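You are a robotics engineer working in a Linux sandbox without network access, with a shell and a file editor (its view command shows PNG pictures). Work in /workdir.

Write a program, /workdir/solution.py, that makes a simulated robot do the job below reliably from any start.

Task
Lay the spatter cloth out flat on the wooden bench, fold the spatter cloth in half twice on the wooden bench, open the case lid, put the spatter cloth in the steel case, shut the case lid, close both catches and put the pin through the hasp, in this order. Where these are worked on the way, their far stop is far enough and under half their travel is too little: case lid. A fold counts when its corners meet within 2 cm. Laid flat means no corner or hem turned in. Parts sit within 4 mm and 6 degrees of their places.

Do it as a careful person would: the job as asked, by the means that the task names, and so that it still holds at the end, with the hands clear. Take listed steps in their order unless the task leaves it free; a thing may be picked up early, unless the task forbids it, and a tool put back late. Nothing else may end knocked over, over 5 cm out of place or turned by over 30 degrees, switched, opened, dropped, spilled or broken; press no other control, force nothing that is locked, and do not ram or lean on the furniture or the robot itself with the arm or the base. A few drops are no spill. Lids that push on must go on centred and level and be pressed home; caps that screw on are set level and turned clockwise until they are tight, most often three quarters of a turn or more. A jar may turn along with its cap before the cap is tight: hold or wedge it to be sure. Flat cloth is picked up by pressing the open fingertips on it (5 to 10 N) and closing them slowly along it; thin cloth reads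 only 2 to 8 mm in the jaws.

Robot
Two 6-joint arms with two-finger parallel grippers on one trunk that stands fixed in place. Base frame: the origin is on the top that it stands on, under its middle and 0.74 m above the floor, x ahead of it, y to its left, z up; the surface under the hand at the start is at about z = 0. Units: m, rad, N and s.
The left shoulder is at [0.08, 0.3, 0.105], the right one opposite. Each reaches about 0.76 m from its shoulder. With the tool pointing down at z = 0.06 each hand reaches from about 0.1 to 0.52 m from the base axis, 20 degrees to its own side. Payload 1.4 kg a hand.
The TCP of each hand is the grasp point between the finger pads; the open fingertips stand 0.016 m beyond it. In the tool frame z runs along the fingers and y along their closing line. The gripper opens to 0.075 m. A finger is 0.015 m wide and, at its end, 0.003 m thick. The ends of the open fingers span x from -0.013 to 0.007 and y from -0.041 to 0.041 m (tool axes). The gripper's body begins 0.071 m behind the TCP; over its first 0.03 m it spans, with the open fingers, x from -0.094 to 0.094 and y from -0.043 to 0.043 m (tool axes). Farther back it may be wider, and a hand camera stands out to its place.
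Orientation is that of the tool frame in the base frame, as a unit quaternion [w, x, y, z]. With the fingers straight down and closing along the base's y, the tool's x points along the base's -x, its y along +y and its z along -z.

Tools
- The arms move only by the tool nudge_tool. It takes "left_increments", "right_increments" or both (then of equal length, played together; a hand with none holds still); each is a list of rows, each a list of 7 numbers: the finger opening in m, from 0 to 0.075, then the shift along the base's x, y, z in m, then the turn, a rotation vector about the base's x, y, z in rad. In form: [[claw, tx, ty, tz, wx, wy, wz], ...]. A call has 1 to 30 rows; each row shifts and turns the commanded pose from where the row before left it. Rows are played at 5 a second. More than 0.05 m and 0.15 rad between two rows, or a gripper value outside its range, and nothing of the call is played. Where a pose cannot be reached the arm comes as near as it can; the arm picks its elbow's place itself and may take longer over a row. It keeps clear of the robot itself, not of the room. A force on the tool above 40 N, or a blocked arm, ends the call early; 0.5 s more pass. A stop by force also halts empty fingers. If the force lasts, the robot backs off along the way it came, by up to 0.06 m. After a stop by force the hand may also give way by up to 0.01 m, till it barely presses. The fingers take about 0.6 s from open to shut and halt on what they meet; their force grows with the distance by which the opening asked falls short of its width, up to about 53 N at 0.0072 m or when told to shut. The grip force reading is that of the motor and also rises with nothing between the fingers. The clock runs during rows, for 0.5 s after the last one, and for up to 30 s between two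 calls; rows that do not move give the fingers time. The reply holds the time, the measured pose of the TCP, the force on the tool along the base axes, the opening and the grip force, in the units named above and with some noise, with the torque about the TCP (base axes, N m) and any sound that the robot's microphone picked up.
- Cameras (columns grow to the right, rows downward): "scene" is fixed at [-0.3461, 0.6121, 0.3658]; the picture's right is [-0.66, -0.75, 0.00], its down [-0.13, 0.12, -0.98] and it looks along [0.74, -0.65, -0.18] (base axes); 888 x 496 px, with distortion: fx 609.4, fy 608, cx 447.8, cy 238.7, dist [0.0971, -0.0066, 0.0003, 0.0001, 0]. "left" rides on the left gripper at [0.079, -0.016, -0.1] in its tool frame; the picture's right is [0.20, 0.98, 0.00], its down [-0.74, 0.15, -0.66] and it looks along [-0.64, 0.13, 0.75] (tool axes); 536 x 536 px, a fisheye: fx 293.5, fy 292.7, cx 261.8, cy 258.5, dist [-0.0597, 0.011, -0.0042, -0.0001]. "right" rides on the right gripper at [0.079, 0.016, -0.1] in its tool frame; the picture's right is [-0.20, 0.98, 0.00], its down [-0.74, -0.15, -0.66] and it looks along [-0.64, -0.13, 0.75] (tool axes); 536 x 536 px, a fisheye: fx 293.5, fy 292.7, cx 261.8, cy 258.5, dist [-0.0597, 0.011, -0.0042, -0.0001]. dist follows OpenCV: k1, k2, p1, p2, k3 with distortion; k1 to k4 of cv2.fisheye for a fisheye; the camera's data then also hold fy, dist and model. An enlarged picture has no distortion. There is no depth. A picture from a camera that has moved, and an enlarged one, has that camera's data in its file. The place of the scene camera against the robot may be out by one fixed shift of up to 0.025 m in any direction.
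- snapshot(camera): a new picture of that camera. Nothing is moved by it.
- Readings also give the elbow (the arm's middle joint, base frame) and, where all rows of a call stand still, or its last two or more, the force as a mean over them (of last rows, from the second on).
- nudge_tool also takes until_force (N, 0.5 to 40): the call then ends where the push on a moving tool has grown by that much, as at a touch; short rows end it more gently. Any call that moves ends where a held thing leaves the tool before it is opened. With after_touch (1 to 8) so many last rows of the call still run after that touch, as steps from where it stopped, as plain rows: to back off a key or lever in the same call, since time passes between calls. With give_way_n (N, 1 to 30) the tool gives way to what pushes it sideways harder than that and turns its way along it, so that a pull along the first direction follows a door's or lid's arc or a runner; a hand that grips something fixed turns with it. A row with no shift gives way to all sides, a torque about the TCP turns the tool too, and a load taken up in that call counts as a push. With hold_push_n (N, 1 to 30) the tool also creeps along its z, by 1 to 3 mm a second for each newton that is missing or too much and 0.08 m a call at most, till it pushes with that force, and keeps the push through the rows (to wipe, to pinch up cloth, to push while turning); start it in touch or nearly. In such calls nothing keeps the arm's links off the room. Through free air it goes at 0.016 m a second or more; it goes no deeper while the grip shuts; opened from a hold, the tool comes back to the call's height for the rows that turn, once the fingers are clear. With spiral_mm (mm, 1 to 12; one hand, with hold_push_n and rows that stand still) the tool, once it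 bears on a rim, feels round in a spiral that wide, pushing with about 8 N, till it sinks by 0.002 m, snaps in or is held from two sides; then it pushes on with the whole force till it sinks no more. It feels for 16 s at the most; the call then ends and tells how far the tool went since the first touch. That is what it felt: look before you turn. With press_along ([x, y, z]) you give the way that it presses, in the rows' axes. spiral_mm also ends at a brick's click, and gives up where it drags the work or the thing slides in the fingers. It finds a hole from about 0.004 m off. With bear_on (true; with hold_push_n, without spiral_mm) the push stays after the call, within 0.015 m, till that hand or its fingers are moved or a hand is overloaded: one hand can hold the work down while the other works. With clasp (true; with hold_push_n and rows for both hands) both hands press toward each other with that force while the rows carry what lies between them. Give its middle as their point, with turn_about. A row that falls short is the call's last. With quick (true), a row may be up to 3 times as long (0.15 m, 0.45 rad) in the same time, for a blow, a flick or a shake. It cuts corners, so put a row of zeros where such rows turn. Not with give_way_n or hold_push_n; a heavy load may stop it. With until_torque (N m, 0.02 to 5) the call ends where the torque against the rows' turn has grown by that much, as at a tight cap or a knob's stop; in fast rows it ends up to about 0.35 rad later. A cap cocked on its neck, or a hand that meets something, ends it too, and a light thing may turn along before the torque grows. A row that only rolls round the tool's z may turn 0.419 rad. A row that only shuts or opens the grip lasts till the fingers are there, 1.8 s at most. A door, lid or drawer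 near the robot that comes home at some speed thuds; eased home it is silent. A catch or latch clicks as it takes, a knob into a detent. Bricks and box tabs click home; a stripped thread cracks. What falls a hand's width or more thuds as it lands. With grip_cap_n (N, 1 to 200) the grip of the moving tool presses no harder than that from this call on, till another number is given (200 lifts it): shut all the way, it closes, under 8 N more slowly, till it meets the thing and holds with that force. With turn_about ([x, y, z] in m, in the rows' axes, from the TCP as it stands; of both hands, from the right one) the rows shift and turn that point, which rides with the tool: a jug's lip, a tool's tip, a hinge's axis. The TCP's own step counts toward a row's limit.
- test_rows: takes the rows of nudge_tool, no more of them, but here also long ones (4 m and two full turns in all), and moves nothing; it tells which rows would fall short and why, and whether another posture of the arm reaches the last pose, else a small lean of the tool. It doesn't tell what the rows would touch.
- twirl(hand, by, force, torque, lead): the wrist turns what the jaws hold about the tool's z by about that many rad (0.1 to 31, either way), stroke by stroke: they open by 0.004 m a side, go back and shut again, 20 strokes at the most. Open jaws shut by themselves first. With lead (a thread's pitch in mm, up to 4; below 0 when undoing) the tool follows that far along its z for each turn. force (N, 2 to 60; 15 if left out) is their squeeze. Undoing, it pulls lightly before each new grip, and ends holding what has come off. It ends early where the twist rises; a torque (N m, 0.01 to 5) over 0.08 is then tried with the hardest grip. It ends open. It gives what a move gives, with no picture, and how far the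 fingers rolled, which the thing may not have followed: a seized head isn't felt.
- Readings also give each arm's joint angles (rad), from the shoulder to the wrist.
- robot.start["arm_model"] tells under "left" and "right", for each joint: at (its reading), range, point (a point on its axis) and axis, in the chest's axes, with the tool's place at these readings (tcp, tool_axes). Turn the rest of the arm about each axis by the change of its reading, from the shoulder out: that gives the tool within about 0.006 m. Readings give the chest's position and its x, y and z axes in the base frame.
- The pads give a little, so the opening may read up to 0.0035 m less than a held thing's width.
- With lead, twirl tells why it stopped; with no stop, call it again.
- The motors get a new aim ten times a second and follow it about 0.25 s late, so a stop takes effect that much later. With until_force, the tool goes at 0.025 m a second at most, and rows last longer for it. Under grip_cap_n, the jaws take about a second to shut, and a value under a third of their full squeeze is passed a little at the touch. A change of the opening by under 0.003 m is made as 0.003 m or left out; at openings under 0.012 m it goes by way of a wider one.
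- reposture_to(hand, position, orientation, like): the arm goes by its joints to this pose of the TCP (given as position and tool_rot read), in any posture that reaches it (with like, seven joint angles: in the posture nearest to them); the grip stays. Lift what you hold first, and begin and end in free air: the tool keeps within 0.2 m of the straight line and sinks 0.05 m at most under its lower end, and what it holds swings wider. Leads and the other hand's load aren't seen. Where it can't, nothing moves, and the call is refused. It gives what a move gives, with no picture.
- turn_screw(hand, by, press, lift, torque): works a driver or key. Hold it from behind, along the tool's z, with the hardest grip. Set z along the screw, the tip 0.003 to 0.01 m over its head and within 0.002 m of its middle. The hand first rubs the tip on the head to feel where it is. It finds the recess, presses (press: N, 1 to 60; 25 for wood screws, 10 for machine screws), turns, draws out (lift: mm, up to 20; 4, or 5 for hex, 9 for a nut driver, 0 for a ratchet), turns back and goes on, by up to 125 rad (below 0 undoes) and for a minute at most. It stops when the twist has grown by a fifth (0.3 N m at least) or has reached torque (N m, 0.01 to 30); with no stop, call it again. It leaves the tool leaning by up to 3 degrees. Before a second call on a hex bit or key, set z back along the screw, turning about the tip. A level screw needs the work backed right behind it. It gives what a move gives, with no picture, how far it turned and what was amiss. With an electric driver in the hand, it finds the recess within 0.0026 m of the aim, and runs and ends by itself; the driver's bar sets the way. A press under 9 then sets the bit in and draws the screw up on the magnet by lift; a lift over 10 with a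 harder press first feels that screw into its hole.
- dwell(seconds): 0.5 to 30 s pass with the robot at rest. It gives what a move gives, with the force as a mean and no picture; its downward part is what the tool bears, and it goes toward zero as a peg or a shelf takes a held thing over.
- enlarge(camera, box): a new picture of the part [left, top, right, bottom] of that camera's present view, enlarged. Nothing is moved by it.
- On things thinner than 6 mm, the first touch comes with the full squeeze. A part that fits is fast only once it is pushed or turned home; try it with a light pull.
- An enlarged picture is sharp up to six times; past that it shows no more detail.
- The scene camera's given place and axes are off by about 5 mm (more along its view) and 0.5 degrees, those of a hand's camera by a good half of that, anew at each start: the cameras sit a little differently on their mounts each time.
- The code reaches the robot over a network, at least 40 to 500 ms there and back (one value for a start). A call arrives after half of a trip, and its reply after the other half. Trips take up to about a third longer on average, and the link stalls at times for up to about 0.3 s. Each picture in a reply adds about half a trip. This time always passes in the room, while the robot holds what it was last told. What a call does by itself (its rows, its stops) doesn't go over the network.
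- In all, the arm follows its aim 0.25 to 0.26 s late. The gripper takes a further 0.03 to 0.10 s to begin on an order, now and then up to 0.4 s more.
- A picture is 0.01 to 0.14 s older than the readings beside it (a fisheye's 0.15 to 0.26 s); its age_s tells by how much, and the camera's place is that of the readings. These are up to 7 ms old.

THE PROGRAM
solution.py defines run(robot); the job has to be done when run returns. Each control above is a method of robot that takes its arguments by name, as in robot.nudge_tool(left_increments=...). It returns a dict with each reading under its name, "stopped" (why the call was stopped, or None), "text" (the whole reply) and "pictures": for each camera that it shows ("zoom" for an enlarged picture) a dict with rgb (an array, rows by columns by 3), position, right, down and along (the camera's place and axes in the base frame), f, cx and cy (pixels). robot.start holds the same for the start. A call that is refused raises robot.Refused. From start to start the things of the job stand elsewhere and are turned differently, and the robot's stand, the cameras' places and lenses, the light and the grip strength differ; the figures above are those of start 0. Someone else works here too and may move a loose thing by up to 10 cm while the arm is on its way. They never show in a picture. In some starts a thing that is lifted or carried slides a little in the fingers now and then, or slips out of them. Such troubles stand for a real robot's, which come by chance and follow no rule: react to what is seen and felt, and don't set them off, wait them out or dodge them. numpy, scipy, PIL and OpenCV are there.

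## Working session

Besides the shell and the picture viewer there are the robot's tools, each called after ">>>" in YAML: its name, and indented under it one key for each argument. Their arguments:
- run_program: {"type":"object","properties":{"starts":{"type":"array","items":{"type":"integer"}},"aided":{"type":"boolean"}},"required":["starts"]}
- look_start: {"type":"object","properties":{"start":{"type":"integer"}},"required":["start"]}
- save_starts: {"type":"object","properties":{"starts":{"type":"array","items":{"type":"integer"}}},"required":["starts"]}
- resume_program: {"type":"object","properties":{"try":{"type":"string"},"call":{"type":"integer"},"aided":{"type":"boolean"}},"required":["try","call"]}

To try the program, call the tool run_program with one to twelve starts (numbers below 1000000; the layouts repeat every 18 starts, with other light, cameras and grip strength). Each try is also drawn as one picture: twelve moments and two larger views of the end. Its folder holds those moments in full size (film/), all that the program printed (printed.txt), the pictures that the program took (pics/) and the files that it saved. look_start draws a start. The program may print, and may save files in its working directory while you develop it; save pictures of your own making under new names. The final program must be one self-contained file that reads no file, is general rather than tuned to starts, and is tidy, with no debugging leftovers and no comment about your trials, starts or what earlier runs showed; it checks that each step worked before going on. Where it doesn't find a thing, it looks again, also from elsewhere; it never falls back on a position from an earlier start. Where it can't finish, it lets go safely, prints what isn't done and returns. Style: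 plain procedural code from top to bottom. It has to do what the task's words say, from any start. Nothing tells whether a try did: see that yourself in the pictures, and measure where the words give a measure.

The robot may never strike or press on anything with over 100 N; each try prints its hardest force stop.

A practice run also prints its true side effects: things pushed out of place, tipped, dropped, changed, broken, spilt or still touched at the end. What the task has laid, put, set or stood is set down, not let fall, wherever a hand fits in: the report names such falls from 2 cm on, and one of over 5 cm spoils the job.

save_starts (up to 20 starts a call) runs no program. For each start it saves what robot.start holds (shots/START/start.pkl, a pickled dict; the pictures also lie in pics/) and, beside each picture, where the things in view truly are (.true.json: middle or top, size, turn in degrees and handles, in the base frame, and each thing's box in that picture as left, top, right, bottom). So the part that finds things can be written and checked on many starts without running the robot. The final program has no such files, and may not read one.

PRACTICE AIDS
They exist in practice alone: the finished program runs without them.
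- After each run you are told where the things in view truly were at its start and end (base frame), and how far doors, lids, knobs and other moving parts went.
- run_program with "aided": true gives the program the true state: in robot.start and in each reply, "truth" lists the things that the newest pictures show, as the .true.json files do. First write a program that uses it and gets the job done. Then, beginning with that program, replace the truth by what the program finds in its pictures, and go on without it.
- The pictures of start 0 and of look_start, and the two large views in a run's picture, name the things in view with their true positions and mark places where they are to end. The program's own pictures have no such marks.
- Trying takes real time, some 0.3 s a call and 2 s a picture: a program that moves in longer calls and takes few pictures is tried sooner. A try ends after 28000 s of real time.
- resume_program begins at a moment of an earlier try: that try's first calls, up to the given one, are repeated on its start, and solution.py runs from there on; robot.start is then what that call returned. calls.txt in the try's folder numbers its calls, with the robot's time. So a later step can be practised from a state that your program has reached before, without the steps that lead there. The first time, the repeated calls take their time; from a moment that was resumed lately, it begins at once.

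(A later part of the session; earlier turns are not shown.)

>>> run_program:
  starts: [109,111,115,116,117,120,17,121,5,6,14,16]
  aided: true

```text
start 109: the program ran to its end; ended at 1201 s after 744 calls; force stops 0; side effects: none; picture: runs/042_start109/film.png
truly, at the start (base frame, m): spatter cloth middle [0.239, -0.253, 0.018], its own corners [[0.292, -0.187, 0.001], [0.304, -0.342, 0.001], [0.251, -0.241, 0.054], [0.171, -0.159, 0.001]], 29% lying open; wooden bench top [0.245, 0.2, 0.0], turned 90.0 degrees; case lid middle [0.32, 0.088, 0.054], turned to -0.0 degrees (shut 0.0, open 102.0); steel case top [0.32, 0.095, 0.004], turned 0.0 degrees; locking pin middle [0.138, 0.087, 0.008], turned -28.0 degrees; bracket rib middle [0.385, 0.34, 0.041], turned -90.0 degrees; box leaflet middle [0.539, -0.31, 0.133], turned -90.0 degrees; clamp nut middle [0.295, 0.332, 0.022], turned -90.0 degrees; clamp strap middle [0.325, 0.39, 0.025], turned -90.0 degrees; clamp strap middle [0.325, 0.446, 0.025], turned -90.0 degrees; clamp nut middle [0.22, 0.332, 0.022], turned -90.0 degrees; heel pin middle [0.21, 0.39, 0.025], turned -90.0 degrees; steel case middle [0.306, 0.083, 0.025], turned 0.0 degrees; tee weld sample middle [0.245, -0.465, 0.022], turned -90.0 degrees; heel pin middle [0.21, 0.446, 0.025], turned -90.0 degrees; far case catch middle [0.39, -0.053, 0.03], turned to 50.0 degrees (shut 0.0, open 50.0)
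truly, at the end (base frame, m): case lid middle [0.32, 0.088, 0.054], turned to -0.0 degrees (shut 0.0, open 102.0); locking pin middle [0.374, -0.097, 0.025], turned -126.0 degrees; clamp nut middle [0.295, 0.332, 0.022], turned -90.0 degrees; clamp nut middle [0.22, 0.332, 0.022], turned -90.0 degrees; heel pin middle [0.21, 0.39, 0.025], turned -90.0 degrees; stop pin middle [0.15, 0.334, 0.035], turned -90.0 degrees; clamp strap middle [0.325, 0.39, 0.025], turned -90.0 degrees; bracket rib middle [0.385, 0.34, 0.041], turned -90.0 degrees; stop pin middle [0.15, 0.39, 0.035], turned -90.0 degrees; heel pin middle [0.21, 0.446, 0.025], turned -90.0 degrees; clamp strap middle [0.325, 0.446, 0.025], turned -90.0 degrees; near case catch middle [0.25, -0.031, 0.047], turned to 0.0 degrees (shut 0.0, open 50.0); stop pin middle [0.15, 0.446, 0.035], turned -90.0 degrees; far case catch middle [0.39, -0.031, 0.047], turned to 0.0 degrees (shut 0.0, open 50.0); box leaflet middle [0.539, -0.31, 0.133], turned -90.0 degrees; steel case middle [0.306, 0.084, 0.025], turned 0.0 degrees
truly, parts that move: case lid turns from 0 (shut) to 102 (open) degrees: -0 at the start, -0 to 102 on the way, -0 at the end; far case catch turns from 0 (shut) to 50 (open) degrees: 50 at the start, -0 to 50 on the way, 0 at the end; near case catch turns from 0 (shut) to 50 (open) degrees: 50 at the start, 0 to 50 on the way, 0 at the end
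 > LIMIT and not getattr(D, 'over', 0): D.over = 1; raise RuntimeError('time')
                                                                           ^^^^^^^^^^^^^^^^^^^^^^^^^^
RuntimeError: time

start 111: the program ran to its end; ended at 788 s after 511 calls; force stops 0; side effects: none; picture: runs/042_start111/film.png
truly, at the start (base frame, m): spatter cloth middle [0.31, -0.273, 0.018], its own corners [[0.346, -0.193, 0.001], [0.409, -0.331, 0.001], [0.328, -0.26, 0.047], [0.194, -0.226, 0.001]], 29% lying open; wooden bench top [0.295, 0.15, 0.0], turned 90.0 degrees; case lid middle [0.37, 0.038, 0.054], turned to -0.0 degrees (shut 0.0, open 102.0); steel case top [0.37, 0.045, 0.004], turned 0.0 degrees; locking pin middle [0.133, 0.003, 0.008], turned -171.0 degrees; bracket rib middle [0.435, 0.29, 0.041], turned -90.0 degrees; clamp strap middle [0.375, 0.34, 0.025], turned -90.0 degrees; clamp nut middle [0.345, 0.282, 0.022], turned -90.0 degrees; clamp strap middle [0.375, 0.396, 0.025], turned -90.0 degrees; clamp nut middle [0.27, 0.282, 0.022], turned -90.0 degrees; heel pin middle [0.26, 0.34, 0.025], turned -90.0 degrees; heel pin middle [0.26, 0.396, 0.025], turned -90.0 degrees; box leaflet middle [0.589, -0.36, 0.133], turned -90.0 degrees; stop pin middle [0.2, 0.284, 0.035], turned -90.0 degrees; stop pin middle [0.2, 0.34, 0.035], turned -90.0 degrees; far case catch middle [0.44, -0.103, 0.03], turned to 50.0 degrees (shut 0.0, open 50.0)
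truly, at the end (base frame, m): spatter cloth middle [0.347, -0.383, 0.025], its own corners [[0.326, -0.424, 0.001], [0.309, -0.412, 0.001], [0.373, -0.355, 0.005], [0.352, -0.312, 0.002]], 17% lying open; wooden bench top [0.295, 0.15, 0.0], turned 90.0 degrees; case lid middle [0.37, 0.038, 0.054], turned to -0.0 degrees (shut 0.0, open 102.0); locking pin middle [0.369, -0.081, 0.05], turned 126.0 degrees; near case catch middle [0.3, -0.081, 0.047], turned to 0.0 degrees (shut 0.0, open 50.0); far case catch middle [0.44, -0.081, 0.047], turned to 0.0 degrees (shut 0.0, open 50.0); steel case middle [0.356, 0.034, 0.025], turned 0.0 degrees; bracket rib middle [0.435, 0.29, 0.041], turned -90.0 degrees; clamp nut middle [0.345, 0.282, 0.022], turned -90.0 degrees; clamp nut middle [0.27, 0.282, 0.022], turned -90.0 degrees; clamp strap middle [0.375, 0.34, 0.025], turned -90.0 degrees; stop pin middle [0.2, 0.284, 0.035], turned -90.0 degrees; box leaflet middle [0.589, -0.36, 0.133], turned -90.0 degrees; heel pin middle [0.26, 0.34, 0.025], turned -90.0 degrees; stop pin middle [0.2, 0.34, 0.035], turned -90.0 degrees; clamp strap middle [0.375, 0.396, 0.025], turned -90.0 degrees
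truly, parts that move: case lid turns from 0 (shut) to 102 (open) degrees: -0 at the start, -0 to -0 on the way, -0 at the end; far case catch turns from 0 (shut) to 50 (open) degrees: 50 at the start, -0 to 50 on the way, 0 at the end; near case catch turns from 0 (shut) to 50 (open) degrees: 50 at the start, 0 to 50 on the way, 0 at the end

start 115: the program ran to its end; ended at 776 s after 478 calls; force stops 0; side effects: none; picture: runs/042_start115/film.png
truly, at the start (base frame, m): spatter cloth middle [0.381, -0.283, 0.021], its own corners [[0.446, -0.232, 0.002], [0.417, -0.383, 0.001], [0.398, -0.347, 0.066], [0.313, -0.163, 0.004]], 28% lying open; wooden bench top [0.345, 0.15, 0.0], turned 90.0 degrees; case lid middle [0.42, 0.038, 0.054], turned to -0.0 degrees (shut 0.0, open 102.0); steel case top [0.42, 0.045, 0.004], turned 0.0 degrees; locking pin middle [0.248, 0.154, 0.008], turned 152.0 degrees; clamp nut middle [0.395, 0.282, 0.022], turned -90.0 degrees; clamp strap middle [0.425, 0.34, 0.025], turned -90.0 degrees; bracket rib middle [0.485, 0.29, 0.041], turned -90.0 degrees; clamp nut middle [0.32, 0.282, 0.022], turned -90.0 degrees; heel pin middle [0.31, 0.34, 0.025], turned -90.0 degrees; clamp strap middle [0.425, 0.396, 0.025], turned -90.0 degrees; heel pin middle [0.31, 0.396, 0.025], turned -90.0 degrees; stop pin middle [0.25, 0.284, 0.035], turned -90.0 degrees; stop pin middle [0.25, 0.34, 0.035], turned -90.0 degrees; stop pin middle [0.25, 0.396, 0.035], turned -90.0 degrees; near case catch middle [0.35, -0.103, 0.03], turned to 50.0 degrees (shut 0.0, open 50.0)
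truly, at the end (base frame, m): spatter cloth middle [0.366, -0.386, 0.022], its own corners [[0.426, -0.358, 0.003], [0.444, -0.377, 0.001], [0.438, -0.448, 0.005], [0.406, -0.411, 0.001]], 22% lying open; wooden bench top [0.345, 0.15, 0.0], turned 90.0 degrees; case lid middle [0.42, 0.038, 0.054], turned to -0.0 degrees (shut 0.0, open 102.0); steel case top [0.42, 0.045, 0.004], turned 0.0 degrees; locking pin middle [0.419, -0.081, 0.05], turned 110.0 degrees; near case catch middle [0.35, -0.081, 0.047], turned to 0.0 degrees (shut 0.0, open 50.0); far case catch middle [0.49, -0.081, 0.047], turned to 0.0 degrees (shut 0.0, open 50.0); steel case middle [0.406, 0.034, 0.025], turned 0.0 degrees; clamp nut middle [0.32, 0.282, 0.022], turned -90.0 degrees; clamp nut middle [0.395, 0.282, 0.022], turned -90.0 degrees; stop pin middle [0.25, 0.284, 0.035], turned -90.0 degrees; bracket rib middle [0.485, 0.29, 0.041], turned -90.0 degrees; heel pin middle [0.31, 0.34, 0.025], turned -90.0 degrees; clamp strap middle [0.425, 0.34, 0.025], turned -90.0 degrees; stop pin middle [0.25, 0.34, 0.035], turned -90.0 degrees; box leaflet middle [0.639, -0.36, 0.133], turned -90.0 degrees
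truly, parts that move: case lid turns from 0 (shut) to 102 (open) degrees: -0 at the start, -0 to -0 on the way, -0 at the end; near case catch turns from 0 (shut) to 50 (open) degrees: 50 at the start, 0 to 50 on the way, 0 at the end; far case catch turns from 0 (shut) to 50 (open) degrees: 50 at the start, -0 to 50 on the way, 0 at the end

start 116: the program ran to its end; ended at 897 s after 695 calls; force stops 0; side effects: none; picture: runs/042_start116/film.png
truly, at the start (base frame, m): spatter cloth middle [0.272, -0.174, 0.015], its own corners [[0.309, -0.096, 0.001], [0.373, -0.231, 0.002], [0.261, -0.129, 0.036], [0.171, -0.112, 0.001]], 30% lying open; wooden bench top [0.245, 0.25, 0.0], turned 90.0 degrees; case lid middle [0.32, 0.138, 0.054], turned to -0.0 degrees (shut 0.0, open 102.0); steel case top [0.32, 0.145, 0.004], turned 0.0 degrees; locking pin middle [0.156, 0.009, 0.008], turned -34.0 degrees; bracket rib middle [0.385, 0.39, 0.041], turned -90.0 degrees; box leaflet middle [0.539, -0.26, 0.133], turned -90.0 degrees; clamp nut middle [0.295, 0.382, 0.022], turned -90.0 degrees; clamp strap middle [0.325, 0.44, 0.025], turned -90.0 degrees; steel case middle [0.306, 0.133, 0.025], turned 0.0 degrees; clamp nut middle [0.22, 0.382, 0.022], turned -90.0 degrees; tee weld sample middle [0.245, -0.415, 0.022], turned -90.0 degrees; clamp strap middle [0.325, 0.496, 0.025], turned -90.0 degrees; heel pin middle [0.21, 0.44, 0.025], turned -90.0 degrees; corner weld sample middle [0.245, -0.495, 0.022], turned -90.0 degrees; heel pin middle [0.21, 0.496, 0.025], turned -90.0 degrees
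truly, at the end (base frame, m): case lid middle [0.32, 0.138, 0.054], turned to -0.0 degrees (shut 0.0, open 102.0); locking pin middle [0.32, 0.019, 0.05], turned 126.0 degrees; near case catch middle [0.25, 0.019, 0.047], turned to 0.0 degrees (shut 0.0, open 50.0); far case catch middle [0.39, 0.019, 0.047], turned to 0.0 degrees (shut 0.0, open 50.0); steel case middle [0.306, 0.134, 0.025], turned 0.0 degrees; clamp nut middle [0.295, 0.382, 0.022], turned -90.0 degrees; bracket rib middle [0.385, 0.39, 0.041], turned -90.0 degrees; clamp nut middle [0.22, 0.382, 0.022], turned -90.0 degrees; box leaflet middle [0.539, -0.26, 0.133], turned -90.0 degrees; stop pin middle [0.15, 0.384, 0.035], turned -90.0 degrees; clamp strap middle [0.325, 0.44, 0.025], turned -90.0 degrees; heel pin middle [0.21, 0.44, 0.025], turned -90.0 degrees; stop pin middle [0.15, 0.44, 0.035], turned -90.0 degrees; tee weld sample middle [0.245, -0.415, 0.022], turned -90.0 degrees; clamp strap middle [0.325, 0.496, 0.025], turned -90.0 degrees; heel pin middle [0.21, 0.496, 0.025], turned -90.0 degrees
truly, parts that move: case lid turns from 0 (shut) to 102 (open) degrees: -0 at the start, -0 to 102 on the way, -0 at the end; near case catch turns from 0 (shut) to 50 (open) degrees: 50 at the start, 0 to 50 on the way, 0 at the end; far case catch turns from 0 (shut) to 50 (open) degrees: 50 at the start, -0 to 50 on the way, 0 at the end

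start 117: the program ran to its end; ended at 803 s after 501 calls; force stops 0; side effects: none; picture: runs/042_start117/film.png
truly, at the start (base frame, m): spatter cloth middle [0.333, -0.223, 0.017], its own corners [[0.349, -0.159, 0.001], [0.426, -0.289, 0.001], [0.328, -0.169, 0.022], [0.223, -0.171, 0.001]], 27% lying open; wooden bench top [0.295, 0.2, 0.0], turned 90.0 degrees; case lid middle [0.37, 0.088, 0.054], turned to -0.0 degrees (shut 0.0, open 102.0); steel case top [0.37, 0.095, 0.004], turned 0.0 degrees; locking pin middle [0.316, -0.084, 0.008], turned -116.0 degrees; bracket rib middle [0.435, 0.34, 0.041], turned -90.0 degrees; clamp nut middle [0.345, 0.332, 0.022], turned -90.0 degrees; clamp strap middle [0.375, 0.39, 0.025], turned -90.0 degrees; clamp nut middle [0.27, 0.332, 0.022], turned -90.0 degrees; clamp strap middle [0.375, 0.446, 0.025], turned -90.0 degrees; heel pin middle [0.26, 0.39, 0.025], turned -90.0 degrees; box leaflet middle [0.589, -0.31, 0.133], turned -90.0 degrees; heel pin middle [0.26, 0.446, 0.025], turned -90.0 degrees; tee weld sample middle [0.295, -0.465, 0.022], turned -90.0 degrees; steel case middle [0.356, 0.083, 0.025], turned 0.0 degrees; butt weld sample middle [0.21, -0.439, 0.018], turned -90.0 degrees
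truly, at the end (base frame, m): spatter cloth middle [0.353, -0.346, 0.028], its own corners [[0.351, -0.396, 0.001], [0.328, -0.286, 0.001], [0.335, -0.275, 0.001], [0.354, -0.403, 0.012]], 20% lying open; wooden bench top [0.295, 0.2, 0.0], turned 90.0 degrees; case lid middle [0.37, 0.088, 0.054], turned to -0.0 degrees (shut 0.0, open 102.0); locking pin middle [0.37, -0.03, 0.05], turned 176.0 degrees; near case catch middle [0.3, -0.031, 0.047], turned to 0.0 degrees (shut 0.0, open 50.0); far case catch middle [0.44, -0.031, 0.047], turned to 0.0 degrees (shut 0.0, open 50.0); steel case middle [0.356, 0.084, 0.025], turned 0.0 degrees; clamp nut middle [0.345, 0.332, 0.022], turned -90.0 degrees; bracket rib middle [0.435, 0.34, 0.041], turned -90.0 degrees; clamp nut middle [0.27, 0.332, 0.022], turned -90.0 degrees; stop pin middle [0.2, 0.334, 0.035], turned -90.0 degrees; clamp strap middle [0.375, 0.39, 0.025], turned -90.0 degrees; box leaflet middle [0.589, -0.31, 0.133], turned -90.0 degrees; heel pin middle [0.26, 0.39, 0.025], turned -90.0 degrees; stop pin middle [0.2, 0.39, 0.035], turned -90.0 degrees; clamp strap middle [0.375, 0.446, 0.025], turned -90.0 degrees
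truly, parts that move: case lid turns from 0 (shut) to 102 (open) degrees: -0 at the start, -0 to -0 on the way, -0 at the end; near case catch turns from 0 (shut) to 50 (open) degrees: 50 at the start, 0 to 50 on the way, 0 at the end; far case catch turns from 0 (shut) to 50 (open) degrees: 50 at the start, -0 to 50 on the way, 0 at the end

start 120: the program ran to its end; ended at 871 s after 618 calls; force stops 0; side effects: none; picture: runs/042_start120/film.png
truly, at the start (base frame, m): spatter cloth middle [0.366, -0.316, 0.015], its own corners [[0.4, -0.227, 0.001], [0.465, -0.373, 0.002], [0.353, -0.283, 0.035], [0.268, -0.251, 0.001]], 31% lying open; wooden bench top [0.345, 0.15, 0.0], turned 90.0 degrees; case lid middle [0.42, 0.038, 0.054], turned to -0.0 degrees (shut 0.0, open 102.0); steel case top [0.42, 0.045, 0.004], turned 0.0 degrees; locking pin middle [0.244, 0.079, 0.008], turned 52.0 degrees; clamp nut middle [0.395, 0.282, 0.022], turned -90.0 degrees; clamp strap middle [0.425, 0.34, 0.025], turned -90.0 degrees; bracket rib middle [0.485, 0.29, 0.041], turned -90.0 degrees; clamp nut middle [0.32, 0.282, 0.022], turned -90.0 degrees; heel pin middle [0.31, 0.34, 0.025], turned -90.0 degrees; clamp strap middle [0.425, 0.396, 0.025], turned -90.0 degrees; heel pin middle [0.31, 0.396, 0.025], turned -90.0 degrees; stop pin middle [0.25, 0.284, 0.035], turned -90.0 degrees; stop pin middle [0.25, 0.34, 0.035], turned -90.0 degrees; stop pin middle [0.25, 0.396, 0.035], turned -90.0 degrees; near case catch middle [0.35, -0.103, 0.03], turned to 50.0 degrees (shut 0.0, open 50.0)
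truly, at the end (base frame, m): spatter cloth middle [0.36, -0.402, 0.026], its own corners [[0.299, -0.376, 0.001], [0.355, -0.358, 0.006], [0.34, -0.461, 0.001], [0.308, -0.443, 0.001]], 24% lying open; wooden bench top [0.345, 0.15, 0.0], turned 90.0 degrees; case lid middle [0.42, 0.038, 0.054], turned to -0.0 degrees (shut 0.0, open 102.0); locking pin middle [0.421, -0.08, 0.05], turned 108.0 degrees; near case catch middle [0.35, -0.081, 0.047], turned to 0.0 degrees (shut 0.0, open 50.0); far case catch middle [0.49, -0.081, 0.047], turned to 0.0 degrees (shut 0.0, open 50.0); steel case middle [0.406, 0.034, 0.025], turned 0.0 degrees; bracket rib middle [0.485, 0.29, 0.041], turned -90.0 degrees; clamp nut middle [0.395, 0.282, 0.022], turned -90.0 degrees; clamp nut middle [0.32, 0.282, 0.022], turned -90.0 degrees; clamp strap middle [0.425, 0.34, 0.025], turned -90.0 degrees; stop pin middle [0.25, 0.284, 0.035], turned -90.0 degrees; heel pin middle [0.31, 0.34, 0.025], turned -90.0 degrees; box leaflet middle [0.639, -0.36, 0.133], turned -90.0 degrees; clamp strap middle [0.425, 0.396, 0.025], turned -90.0 degrees; heel pin middle [0.31, 0.396, 0.025], turned -90.0 degrees
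truly, parts that move: case lid turns from 0 (shut) to 102 (open) degrees: -0 at the start, -0 to -0 on the way, -0 at the end; near case catch turns from 0 (shut) to 50 (open) degrees: 50 at the start, 0 to 50 on the way, 0 at the end; far case catch turns from 0 (shut) to 50 (open) degrees: 50 at the start, -0 to 50 on the way, 0 at the end

start 17: the program ran to its end; ended at 949 s after 541 calls; force stops 1, the hardest at 40 N; side effects: none; picture: runs/042_start17/film.png
truly, at the start (base frame, m): spatter cloth middle [0.3, -0.147, 0.019], its own corners [[0.337, -0.094, 0.001], [0.374, -0.229, 0.001], [0.361, -0.15, 0.062], [0.203, -0.057, 0.001]], 27% lying open; wooden bench top [0.245, 0.3, 0.0], turned 90.0 degrees; case lid middle [0.32, 0.188, 0.054], turned to -0.0 degrees (shut 0.0, open 102.0); steel case top [0.32, 0.195, 0.004], turned 0.0 degrees; locking pin middle [0.078, 0.104, 0.008], turned -110.0 degrees; bracket rib middle [0.385, 0.44, 0.041], turned -90.0 degrees; box leaflet middle [0.539, -0.21, 0.133], turned -90.0 degrees; steel case middle [0.306, 0.183, 0.025], turned 0.0 degrees; clamp nut middle [0.295, 0.432, 0.022], turned -90.0 degrees; tee weld sample middle [0.245, -0.365, 0.022], turned -90.0 degrees; clamp strap middle [0.325, 0.49, 0.025], turned -90.0 degrees; corner weld sample middle [0.245, -0.445, 0.022], turned -90.0 degrees; clamp nut middle [0.22, 0.432, 0.022], turned -90.0 degrees; far case catch middle [0.39, 0.047, 0.03], turned to 50.0 degrees (shut 0.0, open 50.0); butt weld sample middle [0.16, -0.339, 0.018], turned -90.0 degrees; clamp strap middle [0.325, 0.546, 0.025], turned -90.0 degrees
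truly, at the end (base frame, m): spatter cloth middle [0.35, -0.245, 0.026], its own corners [[0.361, -0.188, 0.001], [0.345, -0.155, 0.003], [0.323, -0.273, 0.001], [0.305, -0.26, 0.001]], 18% lying open; wooden bench top [0.245, 0.3, 0.0], turned 90.0 degrees; case lid middle [0.32, 0.189, 0.054], turned to -0.0 degrees (shut 0.0, open 102.0); locking pin middle [0.236, -0.071, 0.007], turned -135.0 degrees; near case catch middle [0.25, 0.07, 0.047], turned to 0.0 degrees (shut 0.0, open 50.0); clamp nut middle [0.295, 0.432, 0.022], turned -90.0 degrees; clamp nut middle [0.22, 0.432, 0.022], turned -90.0 degrees; far case catch middle [0.39, 0.07, 0.047], turned to 0.0 degrees (shut 0.0, open 50.0); stop pin middle [0.15, 0.434, 0.035], turned -90.0 degrees; steel case middle [0.306, 0.184, 0.025], turned 0.0 degrees; bracket rib middle [0.385, 0.44, 0.041], turned -90.0 degrees; heel pin middle [0.21, 0.49, 0.025], turned -90.0 degrees; clamp strap middle [0.325, 0.49, 0.025], turned -90.0 degrees; stop pin middle [0.15, 0.49, 0.035], turned -90.0 degrees; heel pin middle [0.21, 0.546, 0.025], turned -90.0 degrees; clamp strap middle [0.325, 0.546, 0.025], turned -90.0 degrees
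truly, parts that move: case lid turns from 0 (shut) to 102 (open) degrees: -0 at the start, -0 to -0 on the way, -0 at the end; far case catch turns from 0 (shut) to 50 (open) degrees: 50 at the start, -0 to 50 on the way, 0 at the end; near case catch turns from 0 (shut) to 50 (open) degrees: 50 at the start, -0 to 50 on the way, 0 at the end
 > LIMIT and not getattr(D, 'over', 0): D.over = 1; raise RuntimeError('time')
                                                                           ^^^^^^^^^^^^^^^^^^^^^^^^^^
RuntimeError: time

start 121: the program ran to its end; ended at 809 s after 507 calls; force stops 0; side effects: none; picture: runs/042_start121/film.png
truly, at the start (base frame, m): spatter cloth middle [0.361, -0.21, 0.019], its own corners [[0.395, -0.155, 0.001], [0.424, -0.295, 0.001], [0.381, -0.17, 0.022], [0.274, -0.135, 0.001]], 24% lying open; wooden bench top [0.295, 0.25, 0.0], turned 90.0 degrees; case lid middle [0.37, 0.138, 0.054], turned to -0.0 degrees (shut 0.0, open 102.0); steel case top [0.37, 0.145, 0.004], turned 0.0 degrees; locking pin middle [0.31, -0.034, 0.008], turned -85.0 degrees; bracket rib middle [0.435, 0.39, 0.041], turned -90.0 degrees; clamp nut middle [0.345, 0.382, 0.022], turned -90.0 degrees; clamp strap middle [0.375, 0.44, 0.025], turned -90.0 degrees; clamp nut middle [0.27, 0.382, 0.022], turned -90.0 degrees; tee weld sample middle [0.295, -0.415, 0.022], turned -90.0 degrees; steel case middle [0.356, 0.133, 0.025], turned 0.0 degrees; box leaflet middle [0.589, -0.26, 0.133], turned -90.0 degrees; heel pin middle [0.26, 0.44, 0.025], turned -90.0 degrees; clamp strap middle [0.375, 0.496, 0.025], turned -90.0 degrees; butt weld sample middle [0.21, -0.389, 0.018], turned -90.0 degrees; corner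 weld sample middle [0.295, -0.495, 0.022], turned -90.0 degrees
truly, at the end (base frame, m): spatter cloth middle [0.392, -0.307, 0.022], its own corners [[0.326, -0.235, 0.018], [0.367, -0.208, 0.001], [0.34, -0.311, 0.001], [0.338, -0.33, 0.004]], 21% lying open; wooden bench top [0.295, 0.25, 0.0], turned 90.0 degrees; case lid middle [0.37, 0.138, 0.054], turned to -0.0 degrees (shut 0.0, open 102.0); locking pin middle [0.37, 0.02, 0.05], turned 141.0 degrees; near case catch middle [0.3, 0.019, 0.047], turned to 0.0 degrees (shut 0.0, open 50.0); far case catch middle [0.44, 0.019, 0.047], turned to 0.0 degrees (shut 0.0, open 50.0); steel case middle [0.356, 0.134, 0.025], turned 0.0 degrees; bracket rib middle [0.435, 0.39, 0.041], turned -90.0 degrees; clamp nut middle [0.345, 0.382, 0.022], turned -90.0 degrees; clamp nut middle [0.27, 0.382, 0.022], turned -90.0 degrees; box leaflet middle [0.589, -0.26, 0.133], turned -90.0 degrees; clamp strap middle [0.375, 0.44, 0.025], turned -90.0 degrees; stop pin middle [0.2, 0.384, 0.035], turned -90.0 degrees; heel pin middle [0.26, 0.44, 0.025], turned -90.0 degrees; butt weld sample middle [0.21, -0.389, 0.018], turned -90.0 degrees; stop pin middle [0.2, 0.44, 0.035], turned -90.0 degrees
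truly, parts that move: case lid turns from 0 (shut) to 102 (open) degrees: -0 at the start, -0 to -0 on the way, -0 at the end; near case catch turns from 0 (shut) to 50 (open) degrees: 50 at the start, 0 to 50 on the way, 0 at the end; far case catch turns from 0 (shut) to 50 (open) degrees: 50 at the start, -0 to 50 on the way, 0 at the end

start 5: the program ran to its end; ended at 884 s after 549 calls; force stops 1, the hardest at 40 N; side effects: none; picture: runs/042_start5/film.png
truly, at the start (base frame, m): spatter cloth middle [0.294, -0.177, 0.019], its own corners [[0.355, -0.13, 0.001], [0.34, -0.278, 0.001], [0.326, -0.223, 0.036], [0.23, -0.07, 0.001]], 27% lying open; wooden bench top [0.245, 0.2, 0.0], turned 90.0 degrees; case lid middle [0.32, 0.088, 0.054], turned to -0.0 degrees (shut 0.0, open 102.0); steel case top [0.32, 0.095, 0.004], turned 0.0 degrees; locking pin middle [0.11, 0.028, 0.008], turned 2.0 degrees; bracket rib middle [0.385, 0.34, 0.041], turned -90.0 degrees; box leaflet middle [0.539, -0.31, 0.133], turned -90.0 degrees; clamp nut middle [0.295, 0.332, 0.022], turned -90.0 degrees; clamp strap middle [0.325, 0.39, 0.025], turned -90.0 degrees; clamp strap middle [0.325, 0.446, 0.025], turned -90.0 degrees; clamp nut middle [0.22, 0.332, 0.022], turned -90.0 degrees; heel pin middle [0.21, 0.39, 0.025], turned -90.0 degrees; steel case middle [0.306, 0.083, 0.025], turned 0.0 degrees; tee weld sample middle [0.245, -0.465, 0.022], turned -90.0 degrees; heel pin middle [0.21, 0.446, 0.025], turned -90.0 degrees; far case catch middle [0.39, -0.053, 0.03], turned to 50.0 degrees (shut 0.0, open 50.0)
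truly, at the end (base frame, m): spatter cloth middle [0.361, -0.336, 0.027], its own corners [[0.344, -0.248, 0.009], [0.368, -0.265, 0.001], [0.337, -0.392, 0.001], [0.341, -0.359, 0.001]], 19% lying open; wooden bench top [0.245, 0.2, 0.0], turned 90.0 degrees; case lid middle [0.32, 0.088, 0.054], turned to -0.0 degrees (shut 0.0, open 102.0); locking pin middle [0.319, -0.03, 0.05], turned 171.0 degrees; near case catch middle [0.25, -0.031, 0.047], turned to 0.0 degrees (shut 0.0, open 50.0); steel case middle [0.306, 0.084, 0.025], turned 0.0 degrees; far case catch middle [0.39, -0.031, 0.047], turned to 0.0 degrees (shut 0.0, open 50.0); clamp nut middle [0.295, 0.332, 0.022], turned -90.0 degrees; bracket rib middle [0.385, 0.34, 0.041], turned -90.0 degrees; clamp nut middle [0.22, 0.332, 0.022], turned -90.0 degrees; stop pin middle [0.15, 0.334, 0.035], turned -90.0 degrees; box leaflet middle [0.539, -0.31, 0.133], turned -90.0 degrees; heel pin middle [0.21, 0.39, 0.025], turned -90.0 degrees; stop pin middle [0.15, 0.446, 0.035], turned -90.0 degrees
truly, parts that move: case lid turns from 0 (shut) to 102 (open) degrees: -0 at the start, -0 to -0 on the way, -0 at the end; far case catch turns from 0 (shut) to 50 (open) degrees: 50 at the start, -0 to 50 on the way, 0 at the end; near case catch turns from 0 (shut) to 50 (open) degrees: 50 at the start, 0 to 50 on the way, 0 at the end

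start 6: the program ran to its end; ended at 872 s after 503 calls; force stops 0; side effects: none; picture: runs/042_start6/film.png
truly, at the start (base frame, m): spatter cloth middle [0.368, -0.192, 0.018], its own corners [[0.412, -0.129, 0.001], [0.441, -0.28, 0.001], [0.406, -0.24, 0.039], [0.276, -0.101, 0.001]], 29% lying open; wooden bench top [0.345, 0.2, 0.0], turned 90.0 degrees; case lid middle [0.42, 0.088, 0.054], turned to -0.0 degrees (shut 0.0, open 102.0); steel case top [0.42, 0.095, 0.004], turned 0.0 degrees; locking pin middle [0.229, 0.214, 0.008], turned 146.0 degrees; clamp nut middle [0.395, 0.332, 0.022], turned -90.0 degrees; bracket rib middle [0.485, 0.34, 0.041], turned -90.0 degrees; clamp nut middle [0.32, 0.332, 0.022], turned -90.0 degrees; clamp strap middle [0.425, 0.39, 0.025], turned -90.0 degrees; heel pin middle [0.31, 0.39, 0.025], turned -90.0 degrees; stop pin middle [0.25, 0.334, 0.035], turned -90.0 degrees; clamp strap middle [0.425, 0.446, 0.025], turned -90.0 degrees; stop pin middle [0.25, 0.39, 0.035], turned -90.0 degrees; heel pin middle [0.31, 0.446, 0.025], turned -90.0 degrees; tee weld sample middle [0.345, -0.465, 0.022], turned -90.0 degrees; stop pin middle [0.25, 0.446, 0.035], turned -90.0 degrees
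truly, at the end (base frame, m): spatter cloth middle [0.362, -0.331, 0.023], its own corners [[0.368, -0.298, 0.001], [0.434, -0.307, 0.001], [0.413, -0.363, 0.001], [0.376, -0.355, 0.001]], 20% lying open; wooden bench top [0.345, 0.2, 0.0], turned 90.0 degrees; case lid middle [0.42, 0.088, 0.054], turned to -0.0 degrees (shut 0.0, open 102.0); locking pin middle [0.42, -0.032, 0.05], turned 120.0 degrees; near case catch middle [0.35, -0.031, 0.047], turned to 0.0 degrees (shut 0.0, open 50.0); far case catch middle [0.49, -0.031, 0.047], turned to 0.0 degrees (shut 0.0, open 50.0); steel case middle [0.406, 0.084, 0.025], turned 0.0 degrees; clamp nut middle [0.395, 0.332, 0.022], turned -90.0 degrees; bracket rib middle [0.485, 0.34, 0.041], turned -90.0 degrees; clamp nut middle [0.32, 0.332, 0.022], turned -90.0 degrees; clamp strap middle [0.425, 0.39, 0.025], turned -90.0 degrees; stop pin middle [0.25, 0.334, 0.035], turned -90.0 degrees; heel pin middle [0.31, 0.39, 0.025], turned -90.0 degrees; box leaflet middle [0.639, -0.31, 0.133], turned -90.0 degrees; stop pin middle [0.25, 0.39, 0.035], turned -90.0 degrees; clamp strap middle [0.425, 0.446, 0.025], turned -90.0 degrees
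truly, parts that move: case lid turns from 0 (shut) to 102 (open) degrees: -0 at the start, -0 to -0 on the way, -0 at the end; near case catch turns from 0 (shut) to 50 (open) degrees: 50 at the start, 0 to 50 on the way, 0 at the end; far case catch turns from 0 (shut) to 50 (open) degrees: 50 at the start, -0 to 50 on the way, 0 at the end

start 14: the program ran to its end; ended at 880 s after 600 calls; force stops 1, the hardest at 40 N; side effects: bc pin is still touched; picture: runs/042_start14/film.png
truly, at the start (base frame, m): spatter cloth middle [0.247, -0.263, 0.019], its own corners [[0.269, -0.196, 0.001], [0.327, -0.336, 0.001], [0.301, -0.287, 0.027], [0.137, -0.184, 0.001]], 27% lying open; wooden bench top [0.245, 0.2, 0.0], turned 90.0 degrees; case lid middle [0.32, 0.088, 0.054], turned to -0.0 degrees (shut 0.0, open 102.0); steel case top [0.32, 0.095, 0.004], turned 0.0 degrees; locking pin middle [0.139, 0.125, 0.008], turned -170.0 degrees; bracket rib middle [0.385, 0.34, 0.041], turned -90.0 degrees; box leaflet middle [0.539, -0.31, 0.133], turned -90.0 degrees; clamp nut middle [0.295, 0.332, 0.022], turned -90.0 degrees; clamp strap middle [0.325, 0.39, 0.025], turned -90.0 degrees; clamp strap middle [0.325, 0.446, 0.025], turned -90.0 degrees; clamp nut middle [0.22, 0.332, 0.022], turned -90.0 degrees; heel pin middle [0.21, 0.39, 0.025], turned -90.0 degrees; steel case middle [0.306, 0.083, 0.025], turned 0.0 degrees; tee weld sample middle [0.245, -0.465, 0.022], turned -90.0 degrees; heel pin middle [0.21, 0.446, 0.025], turned -90.0 degrees; far case catch middle [0.39, -0.053, 0.03], turned to 50.0 degrees (shut 0.0, open 50.0)
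truly, at the end (base frame, m): spatter cloth middle [0.367, -0.342, 0.026], its own corners [[0.351, -0.234, 0.001], [0.296, -0.291, 0.001], [0.381, -0.378, 0.001], [0.309, -0.387, 0.001]], 23% lying open; case lid middle [0.32, 0.088, 0.054], turned to -0.0 degrees (shut 0.0, open 102.0); locking pin middle [0.321, -0.003, 0.1], turned 150.0 degrees; near case catch middle [0.25, -0.031, 0.047], turned to 0.0 degrees (shut 0.0, open 50.0); far case catch middle [0.39, -0.031, 0.047], turned to 0.0 degrees (shut 0.0, open 50.0); steel case middle [0.306, 0.084, 0.025], turned 0.0 degrees; bracket rib middle [0.385, 0.34, 0.041], turned -90.0 degrees; clamp nut middle [0.295, 0.332, 0.022], turned -90.0 degrees; clamp nut middle [0.22, 0.332, 0.022], turned -90.0 degrees; clamp strap middle [0.325, 0.39, 0.025], turned -90.0 degrees; stop pin middle [0.15, 0.334, 0.035], turned -90.0 degrees; heel pin middle [0.21, 0.39, 0.025], turned -90.0 degrees; stop pin middle [0.15, 0.39, 0.035], turned -90.0 degrees; clamp strap middle [0.325, 0.446, 0.025], turned -90.0 degrees; heel pin middle [0.21, 0.446, 0.025], turned -90.0 degrees; box leaflet middle [0.539, -0.31, 0.133], turned -90.0 degrees
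truly, parts that move: case lid turns from 0 (shut) to 102 (open) degrees: -0 at the start, -0 to -0 on the way, -0 at the end; far case catch turns from 0 (shut) to 50 (open) degrees: 50 at the start, -0 to 50 on the way, 0 at the end; near case catch turns from 0 (shut) to 50 (open) degrees: 50 at the start, 0 to 50 on the way, 0 at the end
kages/numpy/_core/_methods.py", line 43, in _amax
    return umr_maximum(a, axis, None, out, keepdims, initial, where)
ValueError: zero-size array to reduction operation maximum which has no identity

start 16: the program ran to its end; ended at 773 s after 440 calls; force stops 2, the hardest at 40 N; side effects: none; picture: runs/042_start16/film.png
truly, at the start (base frame, m): spatter cloth middle [0.264, -0.169, 0.017], its own corners [[0.328, -0.117, 0.001], [0.316, -0.266, 0.001], [0.319, -0.186, 0.047], [0.198, -0.063, 0.001]], 28% lying open; wooden bench top [0.245, 0.25, 0.0], turned 90.0 degrees; case lid middle [0.32, 0.138, 0.054], turned to -0.0 degrees (shut 0.0, open 102.0); steel case top [0.32, 0.145, 0.004], turned 0.0 degrees; locking pin middle [0.174, 0.155, 0.008], turned -119.0 degrees; bracket rib middle [0.385, 0.39, 0.041], turned -90.0 degrees; box leaflet middle [0.539, -0.26, 0.133], turned -90.0 degrees; clamp nut middle [0.295, 0.382, 0.022], turned -90.0 degrees; clamp strap middle [0.325, 0.44, 0.025], turned -90.0 degrees; steel case middle [0.306, 0.133, 0.025], turned 0.0 degrees; clamp nut middle [0.22, 0.382, 0.022], turned -90.0 degrees; tee weld sample middle [0.245, -0.415, 0.022], turned -90.0 degrees; clamp strap middle [0.325, 0.496, 0.025], turned -90.0 degrees; heel pin middle [0.21, 0.44, 0.025], turned -90.0 degrees; corner weld sample middle [0.245, -0.495, 0.022],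 turned -90.0 degrees; stop pin middle [0.15, 0.384, 0.035], turned -90.0 degrees
truly, at the end (base frame, m): spatter cloth middle [0.361, -0.315, 0.029], its own corners [[0.434, -0.258, 0.001], [0.444, -0.273, 0.001], [0.388, -0.399, 0.002], [0.374, -0.345, 0.002]], 20% lying open; wooden bench top [0.245, 0.25, 0.0], turned 90.0 degrees; case lid middle [0.32, 0.138, 0.054], turned to -0.0 degrees (shut 0.0, open 102.0); locking pin middle [0.155, 0.22, 0.007], turned 81.0 degrees; stop pin middle [0.15, 0.384, 0.035], turned -90.0 degrees; steel case middle [0.306, 0.134, 0.025], turned 0.0 degrees; clamp nut middle [0.22, 0.382, 0.022], turned -90.0 degrees; tee weld sample middle [0.245, -0.415, 0.022], turned -90.0 degrees; butt weld sample middle [0.16, -0.389, 0.018], turned -90.0 degrees; near case catch middle [0.25, 0.019, 0.047], turned to 0.0 degrees (shut 0.0, open 50.0); clamp nut middle [0.295, 0.382, 0.022], turned -90.0 degrees; stop pin middle [0.15, 0.44, 0.035], turned -90.0 degrees; heel pin middle [0.21, 0.44, 0.025], turned -90.0 degrees; lap weld sample middle [0.16, -0.452, 0.018], turned -90.0 degrees; corner weld sample middle [0.245, -0.495, 0.022], turned -90.0 degrees; pipe weld sample middle [0.16, -0.518, 0.022], turned -90.0 degrees
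truly, parts that move: case lid turns from 0 (shut) to 102 (open) degrees: -0 at the start, -0 to -0 on the way, -0 at the end; near case catch turns from 0 (shut) to 50 (open) degrees: 50 at the start, 0 to 50 on the way, 0 at the end; far case catch turns from 0 (shut) to 50 (open) degrees: 50 at the start, -0 to 50 on the way, 0 at the end
      ~~~~~~~~~^^^^^^^^^^^^^^^^^^^^^^^^^^^^^^^^^^^^^^^^^^^^
  File "solution.py", line 566, in look_over
    raise Failed("there is no view of a place")
<run_path>.Failed: there is no view of a place
```

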